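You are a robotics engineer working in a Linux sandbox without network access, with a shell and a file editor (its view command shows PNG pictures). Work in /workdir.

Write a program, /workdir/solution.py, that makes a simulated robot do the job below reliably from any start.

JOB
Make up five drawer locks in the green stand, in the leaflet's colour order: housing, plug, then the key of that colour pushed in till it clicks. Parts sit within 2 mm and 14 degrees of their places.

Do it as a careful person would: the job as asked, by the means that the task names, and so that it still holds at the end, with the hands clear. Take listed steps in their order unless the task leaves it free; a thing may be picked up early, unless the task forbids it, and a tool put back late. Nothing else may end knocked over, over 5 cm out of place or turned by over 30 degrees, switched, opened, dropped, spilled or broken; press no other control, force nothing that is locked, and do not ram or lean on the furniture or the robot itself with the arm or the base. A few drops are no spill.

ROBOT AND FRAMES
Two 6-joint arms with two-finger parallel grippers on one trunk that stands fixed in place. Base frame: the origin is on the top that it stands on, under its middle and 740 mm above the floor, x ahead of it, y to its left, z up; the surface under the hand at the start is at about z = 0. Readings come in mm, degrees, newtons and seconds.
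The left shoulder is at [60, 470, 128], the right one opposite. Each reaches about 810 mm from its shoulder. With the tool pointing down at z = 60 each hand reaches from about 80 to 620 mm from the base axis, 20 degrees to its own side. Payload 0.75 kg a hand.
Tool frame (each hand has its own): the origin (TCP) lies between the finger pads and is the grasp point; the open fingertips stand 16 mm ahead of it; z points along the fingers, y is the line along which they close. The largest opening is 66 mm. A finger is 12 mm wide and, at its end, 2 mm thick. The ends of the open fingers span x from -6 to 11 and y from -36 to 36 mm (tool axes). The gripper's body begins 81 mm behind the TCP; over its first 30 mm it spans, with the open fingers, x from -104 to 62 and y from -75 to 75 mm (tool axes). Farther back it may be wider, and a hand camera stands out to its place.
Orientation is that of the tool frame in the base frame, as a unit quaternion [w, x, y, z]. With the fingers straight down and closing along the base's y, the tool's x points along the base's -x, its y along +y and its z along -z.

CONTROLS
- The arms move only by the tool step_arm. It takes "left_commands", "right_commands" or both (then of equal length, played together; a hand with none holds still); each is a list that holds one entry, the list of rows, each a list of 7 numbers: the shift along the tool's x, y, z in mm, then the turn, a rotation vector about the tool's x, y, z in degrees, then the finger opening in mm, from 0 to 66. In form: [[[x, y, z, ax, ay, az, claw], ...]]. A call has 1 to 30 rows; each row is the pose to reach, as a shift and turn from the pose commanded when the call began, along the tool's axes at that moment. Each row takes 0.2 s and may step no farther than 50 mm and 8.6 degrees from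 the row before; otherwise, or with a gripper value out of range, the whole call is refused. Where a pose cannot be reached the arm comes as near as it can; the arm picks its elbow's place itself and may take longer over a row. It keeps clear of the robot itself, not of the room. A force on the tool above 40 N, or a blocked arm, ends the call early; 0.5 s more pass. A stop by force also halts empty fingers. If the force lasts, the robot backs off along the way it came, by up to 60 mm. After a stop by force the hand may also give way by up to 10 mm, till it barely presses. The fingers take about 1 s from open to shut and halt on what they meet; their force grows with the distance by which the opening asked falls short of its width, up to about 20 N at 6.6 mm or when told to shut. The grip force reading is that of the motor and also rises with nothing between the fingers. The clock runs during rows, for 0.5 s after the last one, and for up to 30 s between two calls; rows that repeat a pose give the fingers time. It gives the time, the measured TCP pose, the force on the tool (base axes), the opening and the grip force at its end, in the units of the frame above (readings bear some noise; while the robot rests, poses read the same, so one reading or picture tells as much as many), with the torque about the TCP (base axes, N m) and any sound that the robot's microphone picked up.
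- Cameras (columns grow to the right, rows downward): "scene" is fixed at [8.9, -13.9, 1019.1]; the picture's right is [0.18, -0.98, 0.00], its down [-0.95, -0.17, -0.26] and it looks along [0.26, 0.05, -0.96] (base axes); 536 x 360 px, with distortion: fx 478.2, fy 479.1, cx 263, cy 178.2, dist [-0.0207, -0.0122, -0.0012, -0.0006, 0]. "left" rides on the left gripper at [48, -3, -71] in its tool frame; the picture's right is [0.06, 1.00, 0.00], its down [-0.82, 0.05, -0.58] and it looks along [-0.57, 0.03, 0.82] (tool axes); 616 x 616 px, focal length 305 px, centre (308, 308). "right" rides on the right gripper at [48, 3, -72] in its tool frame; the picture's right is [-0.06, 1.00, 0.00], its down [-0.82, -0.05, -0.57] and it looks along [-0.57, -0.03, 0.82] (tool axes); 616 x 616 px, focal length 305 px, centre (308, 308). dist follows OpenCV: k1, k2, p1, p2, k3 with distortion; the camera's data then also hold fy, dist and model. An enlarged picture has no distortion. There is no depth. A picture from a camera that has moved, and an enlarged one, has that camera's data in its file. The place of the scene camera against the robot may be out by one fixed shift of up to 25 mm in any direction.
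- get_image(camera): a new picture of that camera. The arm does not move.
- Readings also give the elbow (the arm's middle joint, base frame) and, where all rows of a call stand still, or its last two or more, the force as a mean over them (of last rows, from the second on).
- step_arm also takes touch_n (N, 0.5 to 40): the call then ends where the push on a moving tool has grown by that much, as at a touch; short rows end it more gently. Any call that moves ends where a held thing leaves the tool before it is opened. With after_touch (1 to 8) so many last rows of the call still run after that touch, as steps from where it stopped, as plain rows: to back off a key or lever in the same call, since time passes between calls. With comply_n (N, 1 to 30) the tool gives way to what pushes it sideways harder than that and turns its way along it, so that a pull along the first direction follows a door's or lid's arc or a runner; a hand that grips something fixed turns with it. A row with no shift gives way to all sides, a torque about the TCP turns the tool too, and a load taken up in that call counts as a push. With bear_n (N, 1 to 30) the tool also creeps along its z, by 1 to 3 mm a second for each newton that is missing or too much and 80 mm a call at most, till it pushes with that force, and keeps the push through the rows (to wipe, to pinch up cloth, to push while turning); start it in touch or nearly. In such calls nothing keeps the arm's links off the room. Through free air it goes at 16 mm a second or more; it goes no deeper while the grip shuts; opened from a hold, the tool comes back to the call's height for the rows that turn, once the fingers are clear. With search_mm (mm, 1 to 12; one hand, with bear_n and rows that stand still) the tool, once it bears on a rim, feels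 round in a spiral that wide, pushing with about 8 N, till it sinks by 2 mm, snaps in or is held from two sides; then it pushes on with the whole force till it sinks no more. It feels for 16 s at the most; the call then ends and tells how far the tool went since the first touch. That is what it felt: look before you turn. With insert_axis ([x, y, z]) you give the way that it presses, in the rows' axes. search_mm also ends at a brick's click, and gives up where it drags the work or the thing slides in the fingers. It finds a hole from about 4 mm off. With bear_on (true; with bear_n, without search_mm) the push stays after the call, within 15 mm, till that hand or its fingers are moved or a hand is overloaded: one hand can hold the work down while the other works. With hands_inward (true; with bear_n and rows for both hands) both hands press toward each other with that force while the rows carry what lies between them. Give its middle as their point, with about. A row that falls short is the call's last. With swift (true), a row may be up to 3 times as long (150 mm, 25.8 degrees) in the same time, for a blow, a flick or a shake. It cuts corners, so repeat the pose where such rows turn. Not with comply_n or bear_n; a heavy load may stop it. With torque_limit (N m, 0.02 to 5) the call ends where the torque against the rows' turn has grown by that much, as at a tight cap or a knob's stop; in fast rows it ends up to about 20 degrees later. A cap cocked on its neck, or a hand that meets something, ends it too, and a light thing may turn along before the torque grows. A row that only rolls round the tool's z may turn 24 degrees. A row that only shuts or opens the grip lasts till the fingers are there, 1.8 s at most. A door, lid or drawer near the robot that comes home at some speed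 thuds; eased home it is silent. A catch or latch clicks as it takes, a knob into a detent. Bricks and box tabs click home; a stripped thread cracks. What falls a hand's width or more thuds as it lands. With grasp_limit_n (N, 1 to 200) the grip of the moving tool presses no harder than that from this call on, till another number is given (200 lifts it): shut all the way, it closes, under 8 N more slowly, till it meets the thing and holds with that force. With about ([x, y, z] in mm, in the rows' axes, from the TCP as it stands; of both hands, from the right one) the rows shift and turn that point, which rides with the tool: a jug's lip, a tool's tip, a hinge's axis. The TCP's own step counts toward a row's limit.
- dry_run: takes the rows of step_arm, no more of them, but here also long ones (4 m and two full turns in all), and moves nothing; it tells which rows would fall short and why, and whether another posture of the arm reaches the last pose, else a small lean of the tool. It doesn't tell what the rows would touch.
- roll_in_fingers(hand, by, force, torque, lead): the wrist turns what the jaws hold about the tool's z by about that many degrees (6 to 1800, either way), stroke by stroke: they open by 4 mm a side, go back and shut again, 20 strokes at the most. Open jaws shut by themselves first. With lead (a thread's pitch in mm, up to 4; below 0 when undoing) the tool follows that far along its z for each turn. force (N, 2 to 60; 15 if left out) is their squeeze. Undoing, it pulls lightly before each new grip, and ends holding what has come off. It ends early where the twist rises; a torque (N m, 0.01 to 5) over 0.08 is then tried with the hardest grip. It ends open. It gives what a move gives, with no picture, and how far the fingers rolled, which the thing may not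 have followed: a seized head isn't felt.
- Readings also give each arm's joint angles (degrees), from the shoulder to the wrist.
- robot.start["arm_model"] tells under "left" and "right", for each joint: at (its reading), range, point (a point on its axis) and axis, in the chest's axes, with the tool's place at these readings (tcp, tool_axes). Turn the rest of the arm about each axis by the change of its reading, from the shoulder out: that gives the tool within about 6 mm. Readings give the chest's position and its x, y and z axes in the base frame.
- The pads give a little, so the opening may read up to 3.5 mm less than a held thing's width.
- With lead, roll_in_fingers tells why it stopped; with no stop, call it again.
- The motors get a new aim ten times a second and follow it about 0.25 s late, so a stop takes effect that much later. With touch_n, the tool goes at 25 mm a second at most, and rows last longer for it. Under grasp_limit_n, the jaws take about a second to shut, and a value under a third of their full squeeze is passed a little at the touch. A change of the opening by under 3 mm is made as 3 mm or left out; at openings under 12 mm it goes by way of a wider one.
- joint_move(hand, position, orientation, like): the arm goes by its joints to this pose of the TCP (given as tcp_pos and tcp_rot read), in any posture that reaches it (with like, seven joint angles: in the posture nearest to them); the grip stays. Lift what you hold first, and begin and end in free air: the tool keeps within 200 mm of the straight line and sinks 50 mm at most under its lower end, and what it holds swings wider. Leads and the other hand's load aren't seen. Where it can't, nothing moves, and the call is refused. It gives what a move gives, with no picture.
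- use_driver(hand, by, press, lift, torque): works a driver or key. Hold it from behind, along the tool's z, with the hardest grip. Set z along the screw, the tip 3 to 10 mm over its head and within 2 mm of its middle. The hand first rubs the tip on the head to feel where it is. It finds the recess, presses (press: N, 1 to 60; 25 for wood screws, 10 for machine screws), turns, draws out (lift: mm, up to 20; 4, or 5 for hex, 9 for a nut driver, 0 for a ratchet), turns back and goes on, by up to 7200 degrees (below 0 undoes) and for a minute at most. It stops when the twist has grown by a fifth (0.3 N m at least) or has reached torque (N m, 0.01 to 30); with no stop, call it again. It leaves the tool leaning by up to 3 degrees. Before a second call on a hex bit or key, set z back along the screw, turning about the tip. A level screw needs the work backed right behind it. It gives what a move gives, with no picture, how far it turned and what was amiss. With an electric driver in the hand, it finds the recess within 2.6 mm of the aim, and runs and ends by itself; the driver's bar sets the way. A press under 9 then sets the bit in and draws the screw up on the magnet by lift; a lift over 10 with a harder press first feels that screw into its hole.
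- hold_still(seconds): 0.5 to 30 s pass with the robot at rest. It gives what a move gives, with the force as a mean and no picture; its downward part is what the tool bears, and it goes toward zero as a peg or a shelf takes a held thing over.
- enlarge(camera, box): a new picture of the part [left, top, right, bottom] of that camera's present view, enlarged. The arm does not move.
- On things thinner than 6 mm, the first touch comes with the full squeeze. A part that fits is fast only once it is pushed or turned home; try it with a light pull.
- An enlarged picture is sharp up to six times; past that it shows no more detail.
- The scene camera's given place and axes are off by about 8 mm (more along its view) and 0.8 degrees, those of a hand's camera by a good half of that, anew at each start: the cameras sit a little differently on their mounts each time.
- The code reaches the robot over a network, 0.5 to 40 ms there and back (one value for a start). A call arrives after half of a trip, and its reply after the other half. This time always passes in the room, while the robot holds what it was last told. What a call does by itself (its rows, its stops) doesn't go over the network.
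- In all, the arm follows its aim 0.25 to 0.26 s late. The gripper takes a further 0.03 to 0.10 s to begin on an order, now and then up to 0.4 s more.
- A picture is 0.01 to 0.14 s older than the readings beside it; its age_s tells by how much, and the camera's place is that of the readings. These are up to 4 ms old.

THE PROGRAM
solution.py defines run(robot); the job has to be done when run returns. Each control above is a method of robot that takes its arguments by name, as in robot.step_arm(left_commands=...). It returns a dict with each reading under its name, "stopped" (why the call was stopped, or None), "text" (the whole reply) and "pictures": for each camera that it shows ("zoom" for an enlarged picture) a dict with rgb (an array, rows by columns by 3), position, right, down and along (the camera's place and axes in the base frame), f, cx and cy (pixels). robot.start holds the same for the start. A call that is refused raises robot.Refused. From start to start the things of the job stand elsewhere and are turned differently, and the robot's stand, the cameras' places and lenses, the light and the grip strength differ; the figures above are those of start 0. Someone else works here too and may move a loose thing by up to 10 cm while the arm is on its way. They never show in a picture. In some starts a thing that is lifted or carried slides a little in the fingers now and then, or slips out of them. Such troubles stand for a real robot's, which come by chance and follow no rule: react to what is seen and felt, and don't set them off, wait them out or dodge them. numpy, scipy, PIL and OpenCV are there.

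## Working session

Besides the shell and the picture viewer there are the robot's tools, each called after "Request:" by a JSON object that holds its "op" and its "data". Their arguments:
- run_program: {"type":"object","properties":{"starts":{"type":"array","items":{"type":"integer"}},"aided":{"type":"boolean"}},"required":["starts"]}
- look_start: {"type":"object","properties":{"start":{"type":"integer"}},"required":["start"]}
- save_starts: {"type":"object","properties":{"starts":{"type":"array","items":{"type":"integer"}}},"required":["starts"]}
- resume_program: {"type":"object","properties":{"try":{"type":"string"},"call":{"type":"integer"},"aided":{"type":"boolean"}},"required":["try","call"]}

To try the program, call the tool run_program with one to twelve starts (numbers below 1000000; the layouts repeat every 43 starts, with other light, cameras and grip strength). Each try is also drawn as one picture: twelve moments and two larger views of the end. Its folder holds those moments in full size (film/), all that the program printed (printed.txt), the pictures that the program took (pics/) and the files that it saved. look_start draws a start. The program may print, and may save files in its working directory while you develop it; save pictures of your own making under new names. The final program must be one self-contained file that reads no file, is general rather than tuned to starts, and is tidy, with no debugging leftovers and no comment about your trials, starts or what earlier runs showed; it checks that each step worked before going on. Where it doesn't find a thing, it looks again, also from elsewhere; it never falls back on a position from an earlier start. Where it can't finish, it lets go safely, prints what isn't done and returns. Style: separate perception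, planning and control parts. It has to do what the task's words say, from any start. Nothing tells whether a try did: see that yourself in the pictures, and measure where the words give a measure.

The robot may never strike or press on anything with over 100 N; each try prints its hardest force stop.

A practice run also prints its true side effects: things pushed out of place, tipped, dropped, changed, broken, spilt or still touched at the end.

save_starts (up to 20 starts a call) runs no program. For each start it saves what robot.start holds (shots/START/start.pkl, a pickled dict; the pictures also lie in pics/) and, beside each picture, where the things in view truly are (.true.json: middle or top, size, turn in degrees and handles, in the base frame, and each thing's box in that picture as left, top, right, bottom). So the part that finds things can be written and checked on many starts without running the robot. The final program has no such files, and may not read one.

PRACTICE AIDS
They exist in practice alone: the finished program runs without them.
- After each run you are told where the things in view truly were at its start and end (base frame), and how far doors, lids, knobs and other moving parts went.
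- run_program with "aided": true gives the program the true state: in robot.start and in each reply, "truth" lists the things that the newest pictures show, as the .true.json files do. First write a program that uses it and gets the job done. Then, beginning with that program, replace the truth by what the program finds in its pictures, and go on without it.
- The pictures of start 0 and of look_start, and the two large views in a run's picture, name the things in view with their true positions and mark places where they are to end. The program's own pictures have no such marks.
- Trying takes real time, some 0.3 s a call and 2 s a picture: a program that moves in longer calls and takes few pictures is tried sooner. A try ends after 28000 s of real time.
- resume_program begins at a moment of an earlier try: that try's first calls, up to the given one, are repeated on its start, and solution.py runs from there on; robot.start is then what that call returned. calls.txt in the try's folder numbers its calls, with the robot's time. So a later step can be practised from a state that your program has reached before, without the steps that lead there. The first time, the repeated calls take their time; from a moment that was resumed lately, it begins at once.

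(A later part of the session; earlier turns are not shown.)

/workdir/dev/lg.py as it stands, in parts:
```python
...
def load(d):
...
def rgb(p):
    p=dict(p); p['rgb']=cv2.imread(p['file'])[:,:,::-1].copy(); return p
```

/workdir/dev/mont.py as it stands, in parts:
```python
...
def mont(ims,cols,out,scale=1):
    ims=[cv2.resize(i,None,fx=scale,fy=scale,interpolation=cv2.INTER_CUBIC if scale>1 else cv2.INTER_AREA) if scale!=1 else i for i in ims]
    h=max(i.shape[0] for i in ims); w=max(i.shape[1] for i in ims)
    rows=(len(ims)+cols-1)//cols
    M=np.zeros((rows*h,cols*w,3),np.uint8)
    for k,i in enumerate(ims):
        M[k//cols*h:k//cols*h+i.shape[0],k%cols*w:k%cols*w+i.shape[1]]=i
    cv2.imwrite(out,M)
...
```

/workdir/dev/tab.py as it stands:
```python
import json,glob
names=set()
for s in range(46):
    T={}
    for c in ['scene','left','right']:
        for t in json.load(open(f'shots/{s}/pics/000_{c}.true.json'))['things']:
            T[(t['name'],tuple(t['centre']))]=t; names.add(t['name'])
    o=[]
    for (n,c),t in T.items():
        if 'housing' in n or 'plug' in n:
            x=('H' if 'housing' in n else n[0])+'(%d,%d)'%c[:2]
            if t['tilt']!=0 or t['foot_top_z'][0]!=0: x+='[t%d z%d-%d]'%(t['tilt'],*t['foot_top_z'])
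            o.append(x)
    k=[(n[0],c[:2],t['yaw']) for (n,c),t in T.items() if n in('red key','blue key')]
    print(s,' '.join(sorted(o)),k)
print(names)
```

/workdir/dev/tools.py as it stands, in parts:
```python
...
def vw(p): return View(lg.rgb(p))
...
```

```bash
cd /workdir; cat dev/xc.py dev/xh.py dev/x6.py dev/x4.py dev/x5.py dev/logwrap.py dev/build.py dev/lg.py dev/tools.py dev/t10.py
```

```text
np.set_printoptions(suppress=True,precision=2,linewidth=150)
def tp(x,y,z,yaw=0,tx=0,ty=0): return Pose((x,y,z),turn([tx,ty,0])@turn(EZ*yaw)@DOWN)
def viewpoint(arm,target,distance,R,up=24):
    cam=arm.eye.pose; d=cam.R@[0,-np.sin(np.radians(up)),np.cos(np.radians(up))]
    return Pose(np.array(target)-R@(cam.p+distance*d),R)
def park(A): A.swing(tp(270,A.sign*480,240),claw=66)
def calibrate(robot,sides=('left','right')):
    L=Arm(robot,'left'); R=Arm(robot,'right'); C=Calibration([L,R])
    park(R)
    for A in (L,R):
        if A.side not in sides: park(A); continue
        A.swing(viewpoint(A,C.stand.p if C.sightings else [240,0,44],280,tp(0,0,0,0,-25*A.sign,0).R))
        vs=[];ws=[]
        for w in (24,66):
            A.grip(w); v=A.look(A.pose([3,0,5]),60) if w<30 else A.look()
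            v.camera=A.eye.given; v.hidden[:]=0; vs.append(v); ws.append(A.width)
        A.eye.measured=find_eye(vs,ws)
        v=A.look()
        f=search_stand(v,C.stand,70) if C.sightings else search_stand(v,upright(250,0,STAND_TOP,-90),130)
        robot.note(cal=(A.side,f.score,f.count,f.pose.p))
        C.add(A,v,f)
        for (along,dist,yaw,tx,ty) in [(-40,230,0,-15,0),(-80,190,60,-10,-10),(-90,180,-60,-15,10),(-60,150,0,-5,15),(-110,150,20,15,-10),(-20,170,-20,-30,-5),(-100,130,0,-10,0)]:
            t=C.stand([along*A.sign,0,0]); q=None
            for extra in (0,10,20,30):
                g=viewpoint(A,t,dist,tp(0,0,0,yaw*A.sign,(tx-extra)*A.sign,ty).R); q=A.chain.reach(g)
                if q is not None and q[2]>25: break
            if q is None or g.p[2]<85: continue
            A.follow(A.arc(q)); v=A.look(); f=search_stand(v,C.stand,18); e=f.pose.minus(C.stand)
            if f.score>0.55: C.add(A,v,f)
            robot.note(cal=(A.side,f.score,f.count,e)); v.forget()
        C.revise()
        park(A)
    return L,R,C
def find_upright(v,coarse,fine,guess,span,period=180):
    starts=[]; sh=level_grid(span,1.2)
    for yaw in range(0,period,12):
        pose=upright(*guess,yaw); s=match(v,coarse(pose.inv()(v.camera.p)),*spread_out([pose],sh),1.2*v.scale(guess))
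        starts.append((s.max(),pose.shifted(sh[s.argmax()])))
    starts.sort(key=lambda x:-x[0])
    return max([fit_edges([(v,fine)],p,[3,3,3,0.7,0.7,8],[1.5,1,0.7,0.5,0.3,0.3]) for _,p in starts[:4]],key=lambda f:f.score)
def rec(robot,A,v,**k): robot.note(cam=(v.camera.p,v.camera.R),tool=(A.pose.p,A.pose.R),width=A.width,side=A.side,**k)
def truths(robot):
    T={}
    for n,kw,r in robot.log:
        for t in r.get('truth',[]): T[t['name'],tuple(t['centre'])]=t
    return list(T.values())
def settle(A,goal,tol=0.4,tries=4,**o):
    for k in range(tries):
        e=goal.minus(A.pose)
        if np.abs(e[:2]).max()<tol and abs(e[2])<3*tol: break
        A.go(goal,**o)
    return goal.minus(A.pose)
def grip_of(phi,tilt,depth):
    R=turn(EZ*phi)@DOWN@turn(EY*tilt)
    return Pose(np.array([0,0,-1.7])-R@np.array([3.7,0,16-depth]),R)
def pick(robot,A,c,mk,phi_world,opening,depth=6):
    g=viewpoint(A,c,125,tp(0,0,0,phi_world).R,15); A.swing(g.shifted(EZ*40),claw=opening); A.go(g)
    v=A.look(c,70); f=find_upright(v,mk(2.0),mk(),c,20,360); rec(robot,A,v,kind='find',pose=(f.pose.p,f.pose.R))
    print('found %.2f'%f.score,f.pose.p,'%.1f'%f.pose.yaw)
    part=upright(*f.pose.p,f.pose.yaw)
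    phi=wrap(phi_world-part.yaw); G=grip_of(phi,0,depth)
    A.go((part*G).shifted(EZ*18)); 
    v=A.look(part.p,45); f=fit_edges([(v,mk())],part,[2,2,2,.7,.7,2],[2,1.5,1,.7,.5,.3,.3]); rec(robot,A,v,kind='near',pose=(f.pose.p,f.pose.R))
    print('near %.2f'%f.score,f.pose.minus(part)); part=upright(*f.pose.p,f.pose.yaw)
    A.go(part*G,step=6); print('down',(part*G).minus(A.pose),settle(A,part*G,0.8,2))
    r=A.grip(0); print('w',A.width,r[A.side+'_finger_force'],(part*G).minus(A.pose))
    A.go(A.pose.shifted(EZ*60)); 
    return G.inv()
def inhand(robot,A,mk,held):
    p=A.pose*held; v=A.look(p([0,0,-8]),50); f=fit_edges([(v,mk())],p,[2,2,3,4,4,4],[2.5,2,1.5,1,.7,.5,.3,.3]); rec(robot,A,v,kind='hand',pose=(f.pose.p,f.pose.R))
    print('hand %.2f'%f.score,f.count,f.pose.minus(p)); return A.pose.inv()*f.pose

def insert(robot,A,C,mk,held,seat,length,empty,opening):
    held=inhand(robot,A,mk,held)
    seat=min([seat,seat*upright(0,0,0,180)],key=lambda s:abs(wrap((s*held.inv()).yaw-180+20*A.sign)))
    A.swing((seat*held.inv()).shifted(EZ*(length+45))); A.go((seat*held.inv()).shifted(EZ*(length+5)))
    v=A.look(seat.p,120); p=A.pose*held; v.hide(p(np.vstack([ring(12,0,16),ring(12,-3,16),ring(10.5,-length-3,16)])[:,:3]))
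    f=fit_edges([(v,stand_model(1.5,empty))],C.stand,[2,2,2,.3,.3,.5],[3,2,1.5,1,.7,.5]); rec(robot,A,v,kind='stand',pose=(f.pose.p,f.pose.R))
    s2=f.pose*C.stand.inv()*seat; print('stand %.2f'%f.score,s2.minus(seat))
    held=inhand(robot,A,mk,held)
    goal=s2*held.inv(); settle(A,goal.shifted(EZ*(length+3)))
    for h in np.linspace(length,5,6):
        r=A.go(goal.shifted(EZ*h),step=2); 
        if mk is plug_model: print(goal.minus(A.pose)[:3],A.force,r['stopped'],r.get('sound'))
    inhand(robot,A,mk,held)
    r=A.grip(opening); print(r.get('sound'))
    A.go(A.pose.shifted(EZ*25)); v=A.look(seat.p,120); rec(robot,A,v,kind='after',stand=(C.stand.p,C.stand.R)); v=A.look(seat.p,45); rec(robot,A,v,kind='after',stand=(C.stand.p,C.stand.R))
    A.go(A.pose.shifted(EZ*50))
def setdown(robot,A,mk,held,place,opening):
    held=inhand(robot,A,mk,held); place=upright(*place,(A.pose*held).yaw); goal=place*held.inv()
    A.swing(goal.shifted(EZ*60)); A.go(goal.shifted(EZ*6))
    for h in (2,0,-2,-4):
        r=A.go(goal.shifted(EZ*h),step=2); print('set',goal.minus(A.pose)[:3],A.force)
    inhand(robot,A,mk,held)
    A.grip(opening); A.go(A.pose.shifted(EZ*20),step=5); v=A.look(place.p,60); rec(robot,A,v,kind='set'); A.go(A.pose.shifted(EZ*40))
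    return place
def prepare(robot):
    L,R,C=calibrate(robot); A=L
    robot.get_image(camera='scene'); TT=truths(robot)
    T=[t for t in TT if 'housing' in t['name'] and t['tilt']<5 and t['centre'][1]>-10 and t['centre'][0]<400]
    for k,t in zip((2,3),T):
        seat=C.stand*Pose((HOLE_X[k],0,FLANGE_THICK)); d=wrap(seat.yaw-t['yaw'],180)
        held=pick(robot,A,np.array(t['centre'])+[0,0,12],housing_model,-d/2-20,36)
        insert(robot,A,C,housing_model,held,seat,21,[0,1,4],34)
    for k,col in ((2,'white'),(3,'red')):
        t=[t for t in TT if col+'-capped' in t['name']][0]
        seat=C.stand*Pose((HOLE_X[k],0,FLANGE_THICK+CAP_THICK)); d=wrap(seat.yaw-t['yaw'],180)
        held=pick(robot,A,np.array(t['centre'])+[0,0,16],plug_model,-d/2-20,28)
        p=setdown(robot,A,plug_model,held,[170,60,33],28)
        d=wrap(seat.yaw-p.yaw,180)
        held=pick(robot,A,p.p,plug_model,-d/2-20,28)
        insert(robot,A,C,plug_model,held,seat,29.5,[0,1,4],26)
    park(L)
    return L,R,C,TT

def run(robot):
    L=Arm(robot,'left'); R=Arm(robot,'right'); park(R); park(L)
    v=View(robot.get_image(camera='scene')['pictures']['scene']); T=truths(robot); robot.note(truths=T)
    def z(p,k,kind):
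        h=v.size/2/k; c=np.clip(v.project(p),h,v.size-h); robot.enlarge(camera='scene',box=[int(x) for x in (*(c-h),*(c+h))]); robot.note(kind=kind,at=p)
    for x in (160,370):
        for y in (-340,-40,200,420): z([x,y,0],2.8,'tile')
    for t in T:
        n=t['name']
        if 'housing' in n or 'capped' in n or n=='white key': z(t['centre'],5.9,'part')
    z([500,-80,100],2,'leaflet')
    robot.note(truths=truths(robot))
def grip_of(phi,tilt,depth):
    R=turn(EZ*phi)@DOWN@turn(EY*tilt)
    return Pose(np.array([0,0,-1.7])-R@np.array([3.7,0,16-depth]),R)
def pick(robot,A,c,mk,phi_world,opening,depth=6):
    g=viewpoint(A,c,125,tp(0,0,0,phi_world).R,15); A.swing(g.shifted(EZ*40),claw=opening); A.go(g)
    v=A.look(c,70); f=find_upright(v,mk(2.0),mk(),c,20,360); rec(robot,A,v,kind='find',pose=(f.pose.p,f.pose.R))
    print('found %.2f'%f.score,f.pose.p,'%.1f'%f.pose.yaw)
    part=upright(*f.pose.p,f.pose.yaw)
    phi=wrap(phi_world-part.yaw); G=grip_of(phi,0,depth)
    A.go((part*G).shifted(EZ*18)); 
    v=A.look(part.p,45); f=fit_edges([(v,mk())],part,[2,2,2,.7,.7,2],[2,1.5,1,.7,.5,.3,.3]); rec(robot,A,v,kind='near',pose=(f.pose.p,f.pose.R))
    print('near %.2f'%f.score,f.pose.minus(part)); part=upright(*f.pose.p,f.pose.yaw)
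    A.go(part*G,step=6); print('down',(part*G).minus(A.pose),settle(A,part*G,0.8,2))
    r=A.grip(0); print('w',A.width,r[A.side+'_finger_force'],(part*G).minus(A.pose))
    A.go(A.pose.shifted(EZ*60)); 
    return G.inv()
def inhand(robot,A,mk,held):
    p=A.pose*held; v=A.look(p([0,0,-8]),50); f=fit_edges([(v,mk())],p,[2,2,3,4,4,4],[2.5,2,1.5,1,.7,.5,.3,.3]); rec(robot,A,v,kind='hand',pose=(f.pose.p,f.pose.R))
    print('hand %.2f'%f.score,f.count,f.pose.minus(p)); return A.pose.inv()*f.pose

def insert(robot,A,C,mk,held,seat,length,empty,opening):
    held=inhand(robot,A,mk,held)
    seat=min([seat,seat*upright(0,0,0,180)],key=lambda s:abs(wrap((s*held.inv()).yaw-180+20*A.sign)))
    A.swing((seat*held.inv()).shifted(EZ*(length+45))); A.go((seat*held.inv()).shifted(EZ*(length+5)))
    v=A.look(seat.p,120); p=A.pose*held; v.hide(p(np.vstack([ring(12,0,16),ring(12,-3,16),ring(10.5,-length-3,16)])[:,:3]))
    f=fit_edges([(v,stand_model(1.5,empty))],C.stand,[2,2,2,.3,.3,.5],[3,2,1.5,1,.7,.5]); rec(robot,A,v,kind='stand',pose=(f.pose.p,f.pose.R))
    s2=f.pose*C.stand.inv()*seat; print('stand %.2f'%f.score,s2.minus(seat))
    held=inhand(robot,A,mk,held)
    goal=s2*held.inv(); settle(A,goal.shifted(EZ*(length+3)))
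    for h in np.linspace(length,5,6):
        r=A.go(goal.shifted(EZ*h),step=2); 
        if mk is plug_model: print(goal.minus(A.pose)[:3],A.force,r['stopped'],r.get('sound'))
    inhand(robot,A,mk,held)
    r=A.grip(opening); print(r.get('sound'))
    A.go(A.pose.shifted(EZ*25)); v=A.look(seat.p,120); rec(robot,A,v,kind='after',stand=(C.stand.p,C.stand.R)); v=A.look(seat.p,45); rec(robot,A,v,kind='after',stand=(C.stand.p,C.stand.R))
    A.go(A.pose.shifted(EZ*50))
def setdown(robot,A,mk,held,place,opening):
    held=inhand(robot,A,mk,held); place=upright(*place,(A.pose*held).yaw); goal=place*held.inv()
    A.swing(goal.shifted(EZ*60)); A.go(goal.shifted(EZ*6))
    for h in (2,0,-2,-4):
        r=A.go(goal.shifted(EZ*h),step=2); print('set',goal.minus(A.pose)[:3],A.force)
    inhand(robot,A,mk,held)
    A.grip(opening); A.go(A.pose.shifted(EZ*20),step=5); v=A.look(place.p,60); rec(robot,A,v,kind='set'); A.go(A.pose.shifted(EZ*40))
    return place
def prepare(robot):
    L,R,C=calibrate(robot); A=L
    robot.get_image(camera='scene'); TT=truths(robot)
    T=[t for t in TT if 'housing' in t['name'] and t['tilt']<5 and t['centre'][1]>-10 and t['centre'][0]<400]
    for k,t in zip((2,3),T):
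        seat=C.stand*Pose((HOLE_X[k],0,FLANGE_THICK)); d=wrap(seat.yaw-t['yaw'],180)
        held=pick(robot,A,np.array(t['centre'])+[0,0,12],housing_model,-d/2-20,36)
        insert(robot,A,C,housing_model,held,seat,21,[0,1,4],34)
    for k,col in ((2,'white'),(3,'red')):
        t=[t for t in TT if col+'-capped' in t['name']][0]
        seat=C.stand*Pose((HOLE_X[k],0,FLANGE_THICK+CAP_THICK)); d=wrap(seat.yaw-t['yaw'],180)
        held=pick(robot,A,np.array(t['centre'])+[0,0,16],plug_model,-d/2-20,28)
        p=setdown(robot,A,plug_model,held,[170,60,33],28)
        d=wrap(seat.yaw-p.yaw,180)
        held=pick(robot,A,p.p,plug_model,-d/2-20,28)
        insert(robot,A,C,plug_model,held,seat,29.5,[0,1,4],26)
    park(L)
    return L,R,C,TT

def run(robot):
    L,A,C,TT=prepare(robot); print('-----')
    for k,col,phi,tilt,opening in ((2,'white',90,0,20),(3,'red',0,-35,40)):
        t=[t for t in TT if t['name']==col+' key'][0]; part=upright(*t['centre'][:2],59,t['yaw'])
        def G(phi):
            R=turn(EZ*phi)@DOWN@turn(EY*tilt); return Pose(np.array([0,0,-10])-R@np.array([3.7,0,16-6]),R)
        if tilt: g=max([G(phi),G(phi+180)],key=lambda g:(part*g).R[1,2])
        else: g=min([G(phi),G(phi+180)],key=lambda g:(part*g).R[0,0])
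        A.swing((part*g).shifted(EZ*70),claw=opening); A.go((part*g).shifted(EZ*30))
        v=A.look(part([0,0,-10]),60); sh=level_grid(12,1); s=match(v,key_model(2)(part.inv()(v.camera.p)),*spread_out([part],sh),12)
        f=fit_edges([(v,key_model())],part.shifted(sh[s.argmax()]),[2,2,1.5,1,1,2],[2,1.5,1,.7,.5]); print('key %.2f'%f.score,f.pose.minus(part)); rec(robot,A,v,kind='key',pose=(f.pose.p,f.pose.R))
        part=upright(*f.pose.p,f.pose.yaw)
        A.go(part*g,step=6); print(settle(A,part*g,0.6,3)[:3]); A.grip(0); print('w',A.width,(part*g).minus(A.pose)[:3])
        top=A.pose
        for h in (8,20,40,70):
            A.go(top.shifted(EZ*h),step=5); print(A.force,end='')
        held=g.inv(); p=A.pose*held; v=A.look(p([0,0,-22]),70); rec(robot,A,v,kind='hand',pose=(p.p,p.R))
        f=fit_edges([(v,key_model())],p,[1.5,1.5,1.5,1,1,1],[2,1.5,1,.7,.5,.3]); print('hand %.2f'%f.score,f.pose.minus(p))
        seat=C.stand*Pose((HOLE_X[k],0,FLANGE_THICK+CAP_THICK+27))
        seat=max([seat,seat*upright(0,0,0,180)],key=lambda s:(s*g).R[1,2] if tilt else -(s*g).R[0,0])
        A.swing((seat*g).shifted(EZ*70)); A.go((seat*g).shifted(EZ*42))
        plug=seat*Pose((0,0,-27)); v=A.look(plug.p,90); rec(robot,A,v,kind='over'); rec(robot,A,A.look(plug.p,40),kind='over')
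        p=A.pose*held; v.hide(p([(x,y,z) for x in (-4,4) for y in (-13,13) for z in (1,-24)]))
        f=fit_edges([(v,stand_model(1.5,[0,1,4]))],C.stand,[2,2,2,.3,.3,.5],[3,2,1.5,1,.7,.5]); s2=f.pose*C.stand.inv()*seat; print('stand %.2f'%f.score,s2.minus(seat))
        goal=s2*g; settle(A,goal.shifted(EZ*33))
        if k==2:
            L.swing(viewpoint(L,goal.p+[0,0,10],150,tp(0,0,0,90,-25,0).R,5)); rec(robot,L,L.look(goal.p+[0,0,10],75),kind='side',pose=((A.pose*held).p,(A.pose*held).R)); park(L)
        for h in (29,25,20,14,8,4,0,-4,-8,-14,-20):
            r=A.go(goal.shifted(EZ*h),step=2); print(h,goal.minus(A.pose)[:3],A.force,r['stopped'] or '',r.get('sound') or '')
            if r.get('sound'): print(r['text'][:150]); break
        rec(robot,A,A.look(plug.p+[0,0,10],70),kind='in')
        A.grip(opening); A.go(A.pose.shifted(EZ*35),step=8); rec(robot,A,A.look(plug.p+[0,0,10],70),kind='after'); A.go(A.pose.shifted(EZ*50))
    park(A); robot.get_image(camera='scene')
def raw(A,rows,**o):
    R=A.pose.R; rr=[[*map(float,R.T@np.array(r,float)),0,0,0,A.claw] for r in rows]; q0=A.q; t0=A.reply['time_s']
    r=A.robot.step_arm(**{A.side+'_commands':[rr]},**o); A.read(r); A.lag=np.zeros(6) if r['stopped'] else np.sign(A.q-q0)*DEAD_BAND*np.clip(np.abs(A.q-q0)/0.3,0,1)
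    ex={k:v for k,v in r.items() if not k.startswith(('left','right','chest','stop')) and k not in ('text','time_s','truth','pictures')}
    return r,'t%.1f %s %s'%(r['time_s']-t0,(r['stopped'] or '')[:70],str(ex)[:170] if ex else '')
def run(robot):
    L,R,C=calibrate(robot,('left',)); A=L
    robot.get_image(camera='scene'); TT=truths(robot)
    t=[t for t in TT if 'housing' in t['name'] and t['tilt']<5 and t['centre'][1]>-10 and t['centre'][0]<400][0]
    seat=C.stand*Pose((HOLE_X[2],0,FLANGE_THICK)); d=wrap(seat.yaw-t['yaw'],180); mk=housing_model
    held=pick(robot,A,np.array(t['centre'])+[0,0,12],mk,-d/2-20,36); held=inhand(robot,A,mk,held)
    seat=min([seat,seat*upright(0,0,0,180)],key=lambda s:abs(wrap((s*held.inv()).yaw-160)))
    A.swing((seat*held.inv()).shifted(EZ*70)); A.go((seat*held.inv()).shifted(EZ*27))
    v=A.look(seat.p,120); p=A.pose*held; v.hide(p(np.vstack([ring(12,0,16),ring(12,-3,16),ring(10.5,-24.5,16)])[:,:3]))
    f=fit_edges([(v,stand_model(1.5))],C.stand,[2,2,2,.3,.3,.5],[3,2,1.5,1,.7,.5]); seat=f.pose*C.stand.inv()*seat
    def where(): return (A.pose*held)([0,0,-24])-seat([0,0,-3.05])
    for mode in ('touch','wiggle','search'):
        for off in ((0,0),(1.8,0),(0,1.8),(-1.5,-1.5)):
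            goal=(seat*held.inv()).shifted([*off,0]); A.go(goal.shifted(EZ*34)); A.go(goal.shifted(EZ*25),step=3); w0=where()
            if mode=='touch': r,s=raw(A,[(0,0,-k) for k in range(1,13)],touch_n=2)
            elif mode=='wiggle':
                r,s=raw(A,[(0,0,-k) for k in range(1,5)]); w0=where()
                r,s=raw(A,[(k/9*np.cos(k*1.1),k/9*np.sin(k*1.1),0) for k in range(29)]+[(0,0,0)],bear_n=2)
            else: r,s=raw(A,[(0,0,0)]*2,bear_n=4,search_mm=3,insert_axis=list(map(float,A.pose.R.T@-EZ)))
            print(mode,w0,where(),A.force,s)
            A.go(A.pose.shifted(EZ*(12-where()[2])),step=3); held=inhand(robot,A,mk,held)

class _Logged:
    def __init__(s, robot):
        s._r = robot; s.start = robot.start; s.Refused = robot.Refused; s.log = []
        s._add('start', {}, robot.start)
    def _add(s, name, kw, r):
        o = {k: v for k, v in r.items() if k != 'pictures'}
        o['pictures'] = {c: {k: v for k, v in p.items() if k != 'rgb'} for c, p in r.get('pictures', {}).items()}
        s.log.append((name, kw, o))
    def note(s, **kw):
        s.log.append(('note', kw, {'pictures': {}}))
    def __getattr__(s, name):
        f = getattr(s._r, name)
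        def call(**kw):
            try:
                r = f(**kw)
            except s.Refused as e:
                s.log.append((name, kw, {'refused': str(e), 'pictures': {}})); raise
            s._add(name, kw, r); return r
        return call
_run = run
def run(robot):
    import pickle
    r = _Logged(robot)
    try:
        _run(r)
    finally:
        pickle.dump(r.log, open('log.pkl', 'wb'))
import sys,glob
final='--final' in sys.argv
extra=[a for a in sys.argv[1:] if a.endswith('.py')]
src=''.join(open(f).read() for f in sorted(glob.glob('dev/src/*.py')))
for f in extra: src+='\n'+open(f).read()
if not final: src+=open('dev/logwrap.py').read()
open('solution.py','w').write(src.rstrip()+'\n')
compile(src,'solution.py','exec')
import pickle,glob,cv2,os,numpy as np
def load(d):
    log=pickle.load(open(d+'/log.pkl','rb'))
    files=sorted(glob.glob(d+'/pics/*.png'),key=lambda f:(int(os.path.basename(f).split('_')[0]),f))
    i=0
    for n,kw,r in log:
        for c in sorted(r['pictures']):
            if i<len(files) and files[i].endswith(c+'.png'):
                r['pictures'][c]['file']=files[i]
            i+=1
    return log
def rgb(p):
    p=dict(p); p['rgb']=cv2.imread(p['file'])[:,:,::-1].copy(); return p
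import sys,glob,json,os; sys.path.insert(0,'/workdir/dev')
import lg
from mont import mont
for _f in sorted(glob.glob('/workdir/dev/src/*.py')): exec(compile(open(_f).read(),_f,'exec'))
from scipy.optimize import least_squares
np.set_printoptions(suppress=True,precision=2,linewidth=170)
def vw(p): return View(lg.rgb(p))
def ldv(f):
    p=json.load(open(f[:-4]+'.json')); p['file']=f; return vw(p)
def draw(view,edges,im=None,col=(0,255,255),sc=1,gain=1.0):
    if im is None: im=cv2.resize(np.clip(view.rgb[:,:,::-1]*gain,0,255).astype(np.uint8),None,fx=sc,fy=sc,interpolation=cv2.INTER_CUBIC)
    if len(edges):
        uv=view.project(edges[:,:3])
        for p,ok in zip(uv,view.shows(uv)):
            if ok: cv2.circle(im,tuple(((p*sc-0.5)*16).astype(int)),14,col,-1,cv2.LINE_AA,4)
    return im
def shape_fit(items,model,par,free,reaches,slack=None,verbose=True):
    """items: list of dict(views=[(view,extra)],pose); model(par,eye,extra)->(edges,keepmask). Joint fit of poses and shape."""
    par=dict(par)
    for reach in reaches:
        n=len(free); H=np.eye(n)*1e-2; g=np.zeros(n); blocks=[]; tot=[]
        for it in items:
            pose=it['pose']; rows=[]
            for view,ex in it['views']:
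                eye=pose.inv()(view.camera.p); e0,keep=model(par,eye,ex); e=placed(e0,pose)
                uv,nr=image_edges(view,e); keep=keep&view.shows(uv)
                if keep.sum()<3: continue
                e,uv,nr=e[keep],uv[keep],nr[keep]
                px=max(2.5,reach*view.scale(e[:,:3].mean(0)))
                o,s=edge_peaks(view,uv,nr,e[:,6],px); sg=max(0.8,px*0.4)
                l=s*np.exp(-.5*(o/sg)**2); b=l.argmax(1); ii=np.arange(len(b)); l=l[ii,b]; t=o[ii,b]; tot.append(l)
                Jp=np.stack([((view.project(pose.nudged(d*0.01)(e0[keep,:3]))-uv)*nr).sum(1)*100 for d in np.eye(6)],1)
                Js=np.zeros((len(t),n))
                for k,nm in enumerate(free):
                    q=dict(par); q[nm]+=0.01
                    Js[:,k]=((view.project(pose(model(q,eye,ex)[0][keep,:3]))-uv)*nr).sum(1)*100
                rows.append((Jp,Js,t,l/sg**2))
            Jp,Js,t,w=[np.concatenate(x) for x in zip(*rows)]
            st=1/np.array(it.get('slack',slack or [20]*6))**2; off=pose.minus(it.get('prior',pose))
            A=Jp.T@(Jp*w[:,None])+np.diag(st); B=Jp.T@(Js*w[:,None]); a=Jp.T@(w*t)-st*off; Ai=np.linalg.inv(A)
            H+=Js.T@(Js*w[:,None])-B.T@Ai@B; g+=Js.T@(w*t)-B.T@Ai@a; blocks.append((Ai,B,a))
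        d=np.linalg.solve(H,g)
        for k,nm in enumerate(free): par[nm]+=d[k]
        for it,(Ai,B,a) in zip(items,blocks): it['pose']=it['pose'].nudged(Ai@(a-B@d))
    if verbose: print('score %.2f'%np.concatenate(tot).mean(),' '.join('%s=%.2f(%.2f)'%(k,par[k],s) for k,s in zip(free,np.sqrt(np.diag(np.linalg.inv(H))))))
    return par
def line(a,b,n,dark=0):
    a=np.array(a,float);b=np.array(b,float)
    return np.c_[a+(np.arange(n)[:,None]+.5)/n*(b-a),np.tile(unit(b-a),(n,1)),np.full(n,dark)]
def tool_of(r,side):
    w,x,y,z=r[side+'_tcp_rot']; return Pose(r[side+'_tcp_pos'],Rotation.from_quat([x,y,z,w]).as_matrix())
from tools import *
def notes(d):
    log=lg.load(d); out=[]
    for i,(n,kw,r) in enumerate(log):
        if n=='note' and 'cam' in kw:
            j=i
            while not log[j][2]['pictures']: j-=1
            v=vw(list(log[j][2]['pictures'].values())[0]); v.camera=Pose(*kw['cam']); out.append((v,kw))
    return out
if __name__=='__main__':
    N=notes(sys.argv[1]); ims=[]
    idx=eval(sys.argv[2]) if len(sys.argv)>2 else range(len(N))
    for k in idx:
        v,kw=N[k]; im=np.clip(v.rgb[:,:,::-1]*1.4,0,255).astype(np.uint8)
        ims.append(cv2.putText(im,'%d %s'%(k,kw['kind']),(10,40),0,1.2,(0,255,255),2))
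    mont(ims,int(sys.argv[3]) if len(sys.argv)>3 else 4,'view/m1.png',float(sys.argv[4]) if len(sys.argv)>4 else 0.55)
```

```bash
cd /workdir; ls runs/016_start4 runs/016_start4/pics | head -60; python3 dev/tab.py | head -50
```

```text
runs/016_start4:
calls.txt
film
film.png
log.pkl
pics
printed.txt
solution.py

runs/016_start4/pics:
000_left.json
000_left.png
000_right.json
000_right.png
000_scene.json
000_scene.png
004_scene.json
004_scene.png
005_zoom.json
005_zoom.png
006_zoom.json
006_zoom.png
007_zoom.json
007_zoom.png
008_zoom.json
008_zoom.png
009_zoom.json
009_zoom.png
010_zoom.json
010_zoom.png
011_zoom.json
011_zoom.png
012_zoom.json
012_zoom.png
013_zoom.json
013_zoom.png
014_zoom.json
014_zoom.png
015_zoom.json
015_zoom.png
016_zoom.json
016_zoom.png
017_zoom.json
017_zoom.png
018_zoom.json
018_zoom.png
019_zoom.json
019_zoom.png
020_zoom.json
020_zoom.png
021_zoom.json
021_zoom.png
022_zoom.json
022_zoom.png
023_zoom.json
023_zoom.png
024_zoom.json
024_zoom.png
0 H(198,320) H(249,-1) H(330,357) H(376,-60) H(449,51) b(414,-18) g(205,242) r(213,4) w(436,-111) y(239,264) [('b', (339.0, -437.0), -83.0), ('r', (321.0, -295.0), -83.0)]
1 H(166,370) H(181,200) H(214,333) H(396,352) H(433,393) b(406,447) g(257,207) r(219,186) w(405,36) y(212,145) [('b', (129.0, -334.0), -125.0), ('r', (211.0, -215.0), -125.0)]
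2 H(208,74) H(212,-7) H(223,310) H(248,240)[t0 z12-36] H(437,-10) b(415,39) g(186,123) p(385,210) r(371,11) w(473,210) y(290,115)[t87 z-2-15] [('r', (203.0, -187.0), -67.0)]
3 H(140,120) H(356,-36) H(429,353) H(448,133) H(448,48) b(227,290) g(252,66) p(385,210) r(283,-90) w(479,252) y(322,297) [('r', (309.0, -349.0), -125.0)]
4 H(149,54) H(172,132) H(203,206)[t0 z12-36] H(335,337) H(347,112) b(112,57) g(121,358) r(116,-10) w(189,410)[t90 z0-15] y(365,3) [('b', (183.0, -318.0), -72.0), ('r', (137.0, -181.0), -72.0)]
5 H(107,350) H(130,146)[t85 z-6-27] H(178,217) H(293,412) H(305,158) b(64,292) g(88,212) r(267,-82) w(67,32) y(250,28) [('b', (303.0, -367.0), -76.0), ('r', (267.0, -228.0), -76.0)]
6 H(141,222) H(248,343)[t85 z-6-27] H(282,472) H(303,0) H(312,-61) b(206,163)[t1 z6-39] g(250,423) r(206,443) w(132,352)[t87 z-4-17] y(278,183) [('b', (259.0, -344.0), -92.0), ('r', (263.0, -200.0), -92.0)]
7 H(262,134) H(326,201)[t82 z-3-23] H(444,275) H(459,203) H(459,48) b(406,96) g(209,72) p(385,310) r(248,-44) w(424,431) y(241,440) [('b', (194.0, -373.0), -113.0), ('r', (250.0, -241.0), -113.0)]
8 H(210,123) H(276,-92) H(392,-4) H(446,38) H(454,334) b(265,-37)[t90 z0-15] g(361,51) p(385,210) r(225,-5) w(259,23) y(246,372) [('b', (313.0, -442.0), -75.0), ('r', (277.0, -303.0), -75.0)]
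9 H(115,125) H(233,276) H(312,9) H(313,-55) H(339,75) b(255,66) g(129,18) r(361,-127) w(100,52) y(333,331) [('b', (256.0, -324.0), -106.0), ('r', (295.0, -185.0), -106.0)]
10 H(233,470) H(244,105) H(273,486) H(363,190) H(440,355) b(389,243) g(431,44) p(385,360) r(343,21) w(224,309) y(306,390)[t0 z12-45] [('b', (245.0, -301.0), -76.0), ('r', (210.0, -161.0), -76.0)]
11 H(183,249) H(223,177)[t0 z12-36] H(227,24) H(279,205) H(361,-27) b(251,389) g(390,320) p(335,260) r(428,353) w(161,73) y(137,35) [('b', (314.0, -434.0), -73.0), ('r', (272.0, -296.0), -73.0)]
12 H(216,59) H(224,357) H(268,10) H(399,372) H(449,182) b(449,252) g(328,341) r(459,-39) w(336,226) y(462,314) [('b', (367.0, -413.0), -104.0), ('r', (403.0, -273.0), -104.0)]
13 H(160,164) H(169,-37) H(220,183)[t0 z12-36] H(262,363) H(334,55) b(185,380) g(296,418) p(335,260) r(159,233) w(232,-61) y(405,172) [('r', (249.0, -309.0), -52.0)]
14 H(212,45) H(227,355) H(333,162) H(452,108) b(402,-27) g(396,357) r(215,308) w(418,323) y(198,251) [('b', (398.0, -321.0), -106.0), ('r', (439.0, -183.0), -106.0)]
15 H(136,85) H(144,345) H(175,17) H(307,3) H(343,143) b(292,56) g(101,208)[t0 z12-45] r(340,-51) w(370,204) y(250,268) [('b', (319.0, -441.0), -74.0), ('r', (279.0, -302.0), -74.0)]
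16 H(243,368) H(256,225) H(270,479) H(281,69) H(313,495) b(448,178) g(186,90) r(448,315) w(190,186) y(458,103) [('b', (239.0, -274.0), -116.0), ('r', (303.0, -145.0), -116.0)]
17 H(113,83) H(182,-10) H(217,96)[t85 z-6-27] H(304,58) H(343,320) b(186,211)[t0 z12-45] g(230,330) r(89,6) w(229,139)[t0 z12-45] y(111,332)[t87 z-4-17] [('b', (59.0, -316.0), -123.0), ('r', (138.0, -195.0), -123.0)]
18 H(202,82) H(223,232)[t0 z12-36] H(441,8) H(443,-57) H(449,285) b(250,311)[t0 z12-45] g(321,303) p(385,210) r(349,-69) w(275,381) y(368,-24) [('b', (349.0, -357.0), -106.0), ('r', (390.0, -218.0), -106.0)]
19 H(193,310) H(275,64)[t82 z-3-23] H(363,376) H(442,228) H(445,289) b(443,112) g(279,96) p(385,210) r(354,45) w(355,93) y(447,-55) [('b', (241.0, -335.0), -69.0), ('r', (190.0, -200.0), -69.0)]
20 H(148,38) H(279,452) H(315,188) H(341,1) H(402,106) b(362,197) g(140,335) p(335,360) r(410,353) w(304,243) y(181,139) [('b', (272.0, -239.0), -119.0), ('r', (341.0, -112.0), -119.0)]
21 H(186,96) H(234,-136) H(237,-62) H(279,91) H(402,370) b(275,369) g(249,326) p(385,210) r(365,-61) w(198,165) y(282,205)[t0 z12-45] [('r', (272.0, -322.0), -54.0)]
22 H(137,169) H(187,278) H(224,432) H(287,209) H(382,144) b(162,334) g(404,-7) p(335,310) r(390,227) w(284,452) y(293,107) [('b', (254.0, -370.0), -99.0), ('r', (278.0, -228.0), -99.0)]
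23 H(212,-106) H(229,72) H(274,79)[t82 z-3-23] H(371,-18) H(451,20) b(220,278) g(380,61) r(289,342) w(351,351) y(437,180) [('b', (386.0, -356.0), -107.0), ('r', (429.0, -219.0), -107.0)]
24 H(195,32) H(233,134) H(262,-7) H(308,327)[t85 z-6-27] H(420,-128) b(427,103) g(269,-133) p(371,263) r(442,-35) w(319,100) y(401,315) [('b', (379.0, -354.0), -94.0), ('r', (388.0, -210.0), -94.0)]
25 H(171,90)[t0 z12-36] H(278,-36) H(391,25) H(394,372) H(458,-52) b(351,363) g(292,330) p(385,210) r(434,226) w(221,353) y(173,-4)[t90 z0-15] [('b', (350.0, -426.0), -87.0), ('r', (344.0, -282.0), -87.0)]
26 H(241,332) H(252,22) H(358,2) H(374,-73) H(95,236)[t85 z-7-27] b(471,321) g(269,-15) p(385,210) r(324,91) w(422,-3) y(437,343) [('b', (219.0, -461.0), -79.0), ('r', (191.0, -319.0), -79.0)]
27 H(175,-18) H(178,241) H(218,-95) H(219,428) H(409,353) b(141,167) g(209,130) r(176,304) w(389,300) y(250,112)[t0 z6-39] [('b', (237.0, -389.0), -77.0), ('r', (203.0, -249.0), -77.0)]
28 H(198,225) H(267,340) H(450,178) H(453,133) H(475,239) b(305,358) g(265,-12) r(239,44) w(439,-32) y(194,263) [('b', (183.0, -357.0), -116.0), ('r', (245.0, -227.0), -116.0)]
29 H(212,178) H(265,65) H(309,82) H(451,57) H(479,245) b(327,360) g(206,-4) p(385,210) r(462,122) w(216,111) y(369,26) [('b', (256.0, -425.0), -125.0), ('r', (340.0, -308.0), -125.0)]
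30 H(158,260) H(204,250) H(231,145) H(314,91) H(327,-66) b(226,109)[t90 z0-15] g(426,256) r(162,384) w(191,111) y(160,160) [('b', (177.0, -298.0), -79.0), ('r', (149.0, -157.0), -79.0)]
31 H(124,320) H(157,182) H(248,184) H(261,437) H(368,255) b(297,205) g(150,371)[t87 z-3-16] r(318,95) w(201,418)[t87 z-2-15] y(103,251) [('b', (164.0, -336.0), -78.0), ('r', (133.0, -195.0), -78.0)]
32 H(223,32) H(356,54) H(367,-8) H(384,-78) H(482,166) b(245,253) g(397,362) p(385,210) r(426,-69) w(454,292) y(217,104) [('r', (178.0, -277.0), -74.0)]
33 H(197,156) H(310,381) H(393,380) H(445,150) H(451,258) b(320,141) g(347,248) p(385,260) r(450,-84) w(250,229) y(379,39) [('b', (389.0, -377.0), -122.0), ('r', (466.0, -255.0), -122.0)]
34 H(188,240) H(212,411) H(217,-146) H(316,7) H(432,297) b(176,296) g(403,64) p(352,210) r(369,342)[t90 z0-15] w(136,297) y(166,71) [('b', (363.0, -401.0), -100.0), ('r', (387.0, -259.0), -100.0)]
35 H(204,8) H(234,405) H(368,65) H(373,424) H(426,238) b(140,194) g(274,275) p(335,260) r(420,317) w(219,-50) y(307,125) [('b', (354.0, -291.0), -107.0), ('r', (397.0, -154.0), -107.0)]
36 H(134,95) H(163,157)[t0 z12-36] H(216,20) H(253,418) H(307,50) b(211,370) g(318,-29) p(370,272) r(317,183) w(274,316) y(412,-35) [('b', (364.0, -334.0), -100.0), ('r', (389.0, -193.0), -100.0)]
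37 H(157,51) H(181,288) H(298,164)[t85 z-7-27] H(405,30) H(418,364) b(179,221) g(212,-53) r(309,454) w(225,56) y(425,323) [('b', (162.0, -247.0), -103.0), ('r', (194.0, -107.0), -103.0)]
38 H(152,289) H(255,434)[t0 z12-36] H(322,525) H(374,145) H(392,230) b(298,314) g(409,283) r(307,16) w(212,330) y(199,124) [('b', (141.0, -240.0), -117.0), ('r', (206.0, -111.0), -117.0)]
39 H(101,-36) H(226,273) H(344,113) H(346,291) H(350,222) b(138,10) g(316,347) p(285,210) r(265,21) w(231,85) y(358,338) [('b', (232.0, -438.0), -59.0), ('r', (157.0, -315.0), -59.0)]
40 H(217,200) H(237,-77) H(347,345) H(383,84) H(448,147) b(386,380) g(447,233) p(385,210) r(326,183) w(462,104) y(243,1) [('b', (248.0, -345.0), -90.0), ('r', (247.0, -201.0), -90.0)]
41 H(137,275) H(155,168) H(164,106) H(186,-23) H(324,52) b(216,371) g(270,430) p(335,260) r(278,163) w(292,358) y(297,1) [('r', (163.0, -223.0), -64.0)]
42 H(171,56) H(172,272) H(229,-7) H(282,188)[t0 z12-36] H(411,68) b(413,154) g(306,45) p(335,260) r(329,89) y(399,33) [('b', (221.0, -424.0), -97.0), ('r', (238.0, -281.0), -97.0)]
43 H(198,320) H(249,-1) H(330,357) H(376,-60) H(449,51) b(414,-18) g(205,242) p(385,210) r(213,4) w(436,-111) y(239,264) [('b', (339.0, -437.0), -83.0), ('r', (321.0, -295.0), -83.0)]
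44 H(166,370) H(181,200) H(214,333) H(396,352) H(433,393) b(406,447) g(257,207) r(219,186) w(405,36) y(212,145) [('b', (129.0, -334.0), -125.0), ('r', (211.0, -215.0), -125.0)]
45 H(208,74) H(212,-7) H(223,310) H(248,240)[t0 z12-36] H(437,-10) b(415,39) g(186,123) r(371,11) w(473,210) y(290,115)[t87 z-2-15] [('b', (259.0, -319.0), -67.0), ('r', (203.0, -187.0), -67.0)]
{'blue-capped plug', 'red key', 'yellow key', 'shell board', 'leaflet', 'drawer lock housing', 'yellow-capped plug', 'key holder', 'white-capped plug', 'green-capped plug', 'red-capped plug', 'blue key', 'plug holder', 'green key', 'white key', 'sealed carton'}
```

```bash
cd /workdir; cat > dev/t16.py <<'E'
from tools import *
def scene_notes(d):
    log=lg.load(d); out=[]; T=None; whole=None
    for i,(n,kw,r) in enumerate(log):
        if n=='get_image' and 'scene' in r['pictures']: whole=vw(r['pictures']['scene'])
        if n=='note' and 'kind' in kw: out.append((vw(log[i-1][2]['pictures']['zoom']),kw))
        if n=='note' and 'truths' in kw: T=kw['truths']
    return whole,out,T
if __name__=='__main__':
    w,N,T=scene_notes(sys.argv[1]); print(w.size,[(k['kind'],tuple(v.size),int(v.focal[0])) for v,k in N][::4])
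    ims=[v.rgb[:,:,::-1].copy() for v,k in N if k['kind']==sys.argv[2]]
    mont(ims,int(sys.argv[3]),'view/m1.png',float(sys.argv[4]))
    for t in T[:3]: print(t)
E
python3 dev/t16.py runs/016_start17 tile 4 0.8; cat dev/mont.py
```

```text
[536 360] [('tile', (np.int64(536), np.int64(357)), 1077), ('tile', (np.int64(536), np.int64(357)), 1075), ('part', (np.int64(536), np.int64(357)), 2309), ('part', (np.int64(536), np.int64(357)), 2322), ('part', (np.int64(536), np.int64(357)), 2319)]
{'name': 'drawer lock housing', 'centre': [343.0, 320.0, 12.0], 'size': [23.0, 23.0, 24.0], 'yaw': 107.0, 'tilt': 0, 'foot_top_z': [0.0, 24.0]}
{'name': 'green-capped plug', 'centre': [230.0, 330.0, 17.0], 'size': [15.0, 15.0, 33.0], 'yaw': 73.0, 'tilt': 0, 'foot_top_z': [0.0, 33.0]}
{'name': 'drawer lock housing', 'centre': [113.0, 83.0, 12.0], 'size': [23.0, 23.0, 24.0], 'yaw': 146.0, 'tilt': 0, 'foot_top_z': [0.0, 24.0]}
import sys,cv2,numpy as np
def mont(ims,cols,out,scale=1):
    ims=[cv2.resize(i,None,fx=scale,fy=scale,interpolation=cv2.INTER_CUBIC if scale>1 else cv2.INTER_AREA) if scale!=1 else i for i in ims]
    h=max(i.shape[0] for i in ims); w=max(i.shape[1] for i in ims)
    rows=(len(ims)+cols-1)//cols
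    M=np.zeros((rows*h,cols*w,3),np.uint8)
    for k,i in enumerate(ims):
        M[k//cols*h:k//cols*h+i.shape[0],k%cols*w:k%cols*w+i.shape[1]]=i
    cv2.imwrite(out,M)
if __name__=='__main__':
    mont([cv2.imread(f) for f in sys.argv[4:]],int(sys.argv[2]),sys.argv[1],float(sys.argv[3]))
```

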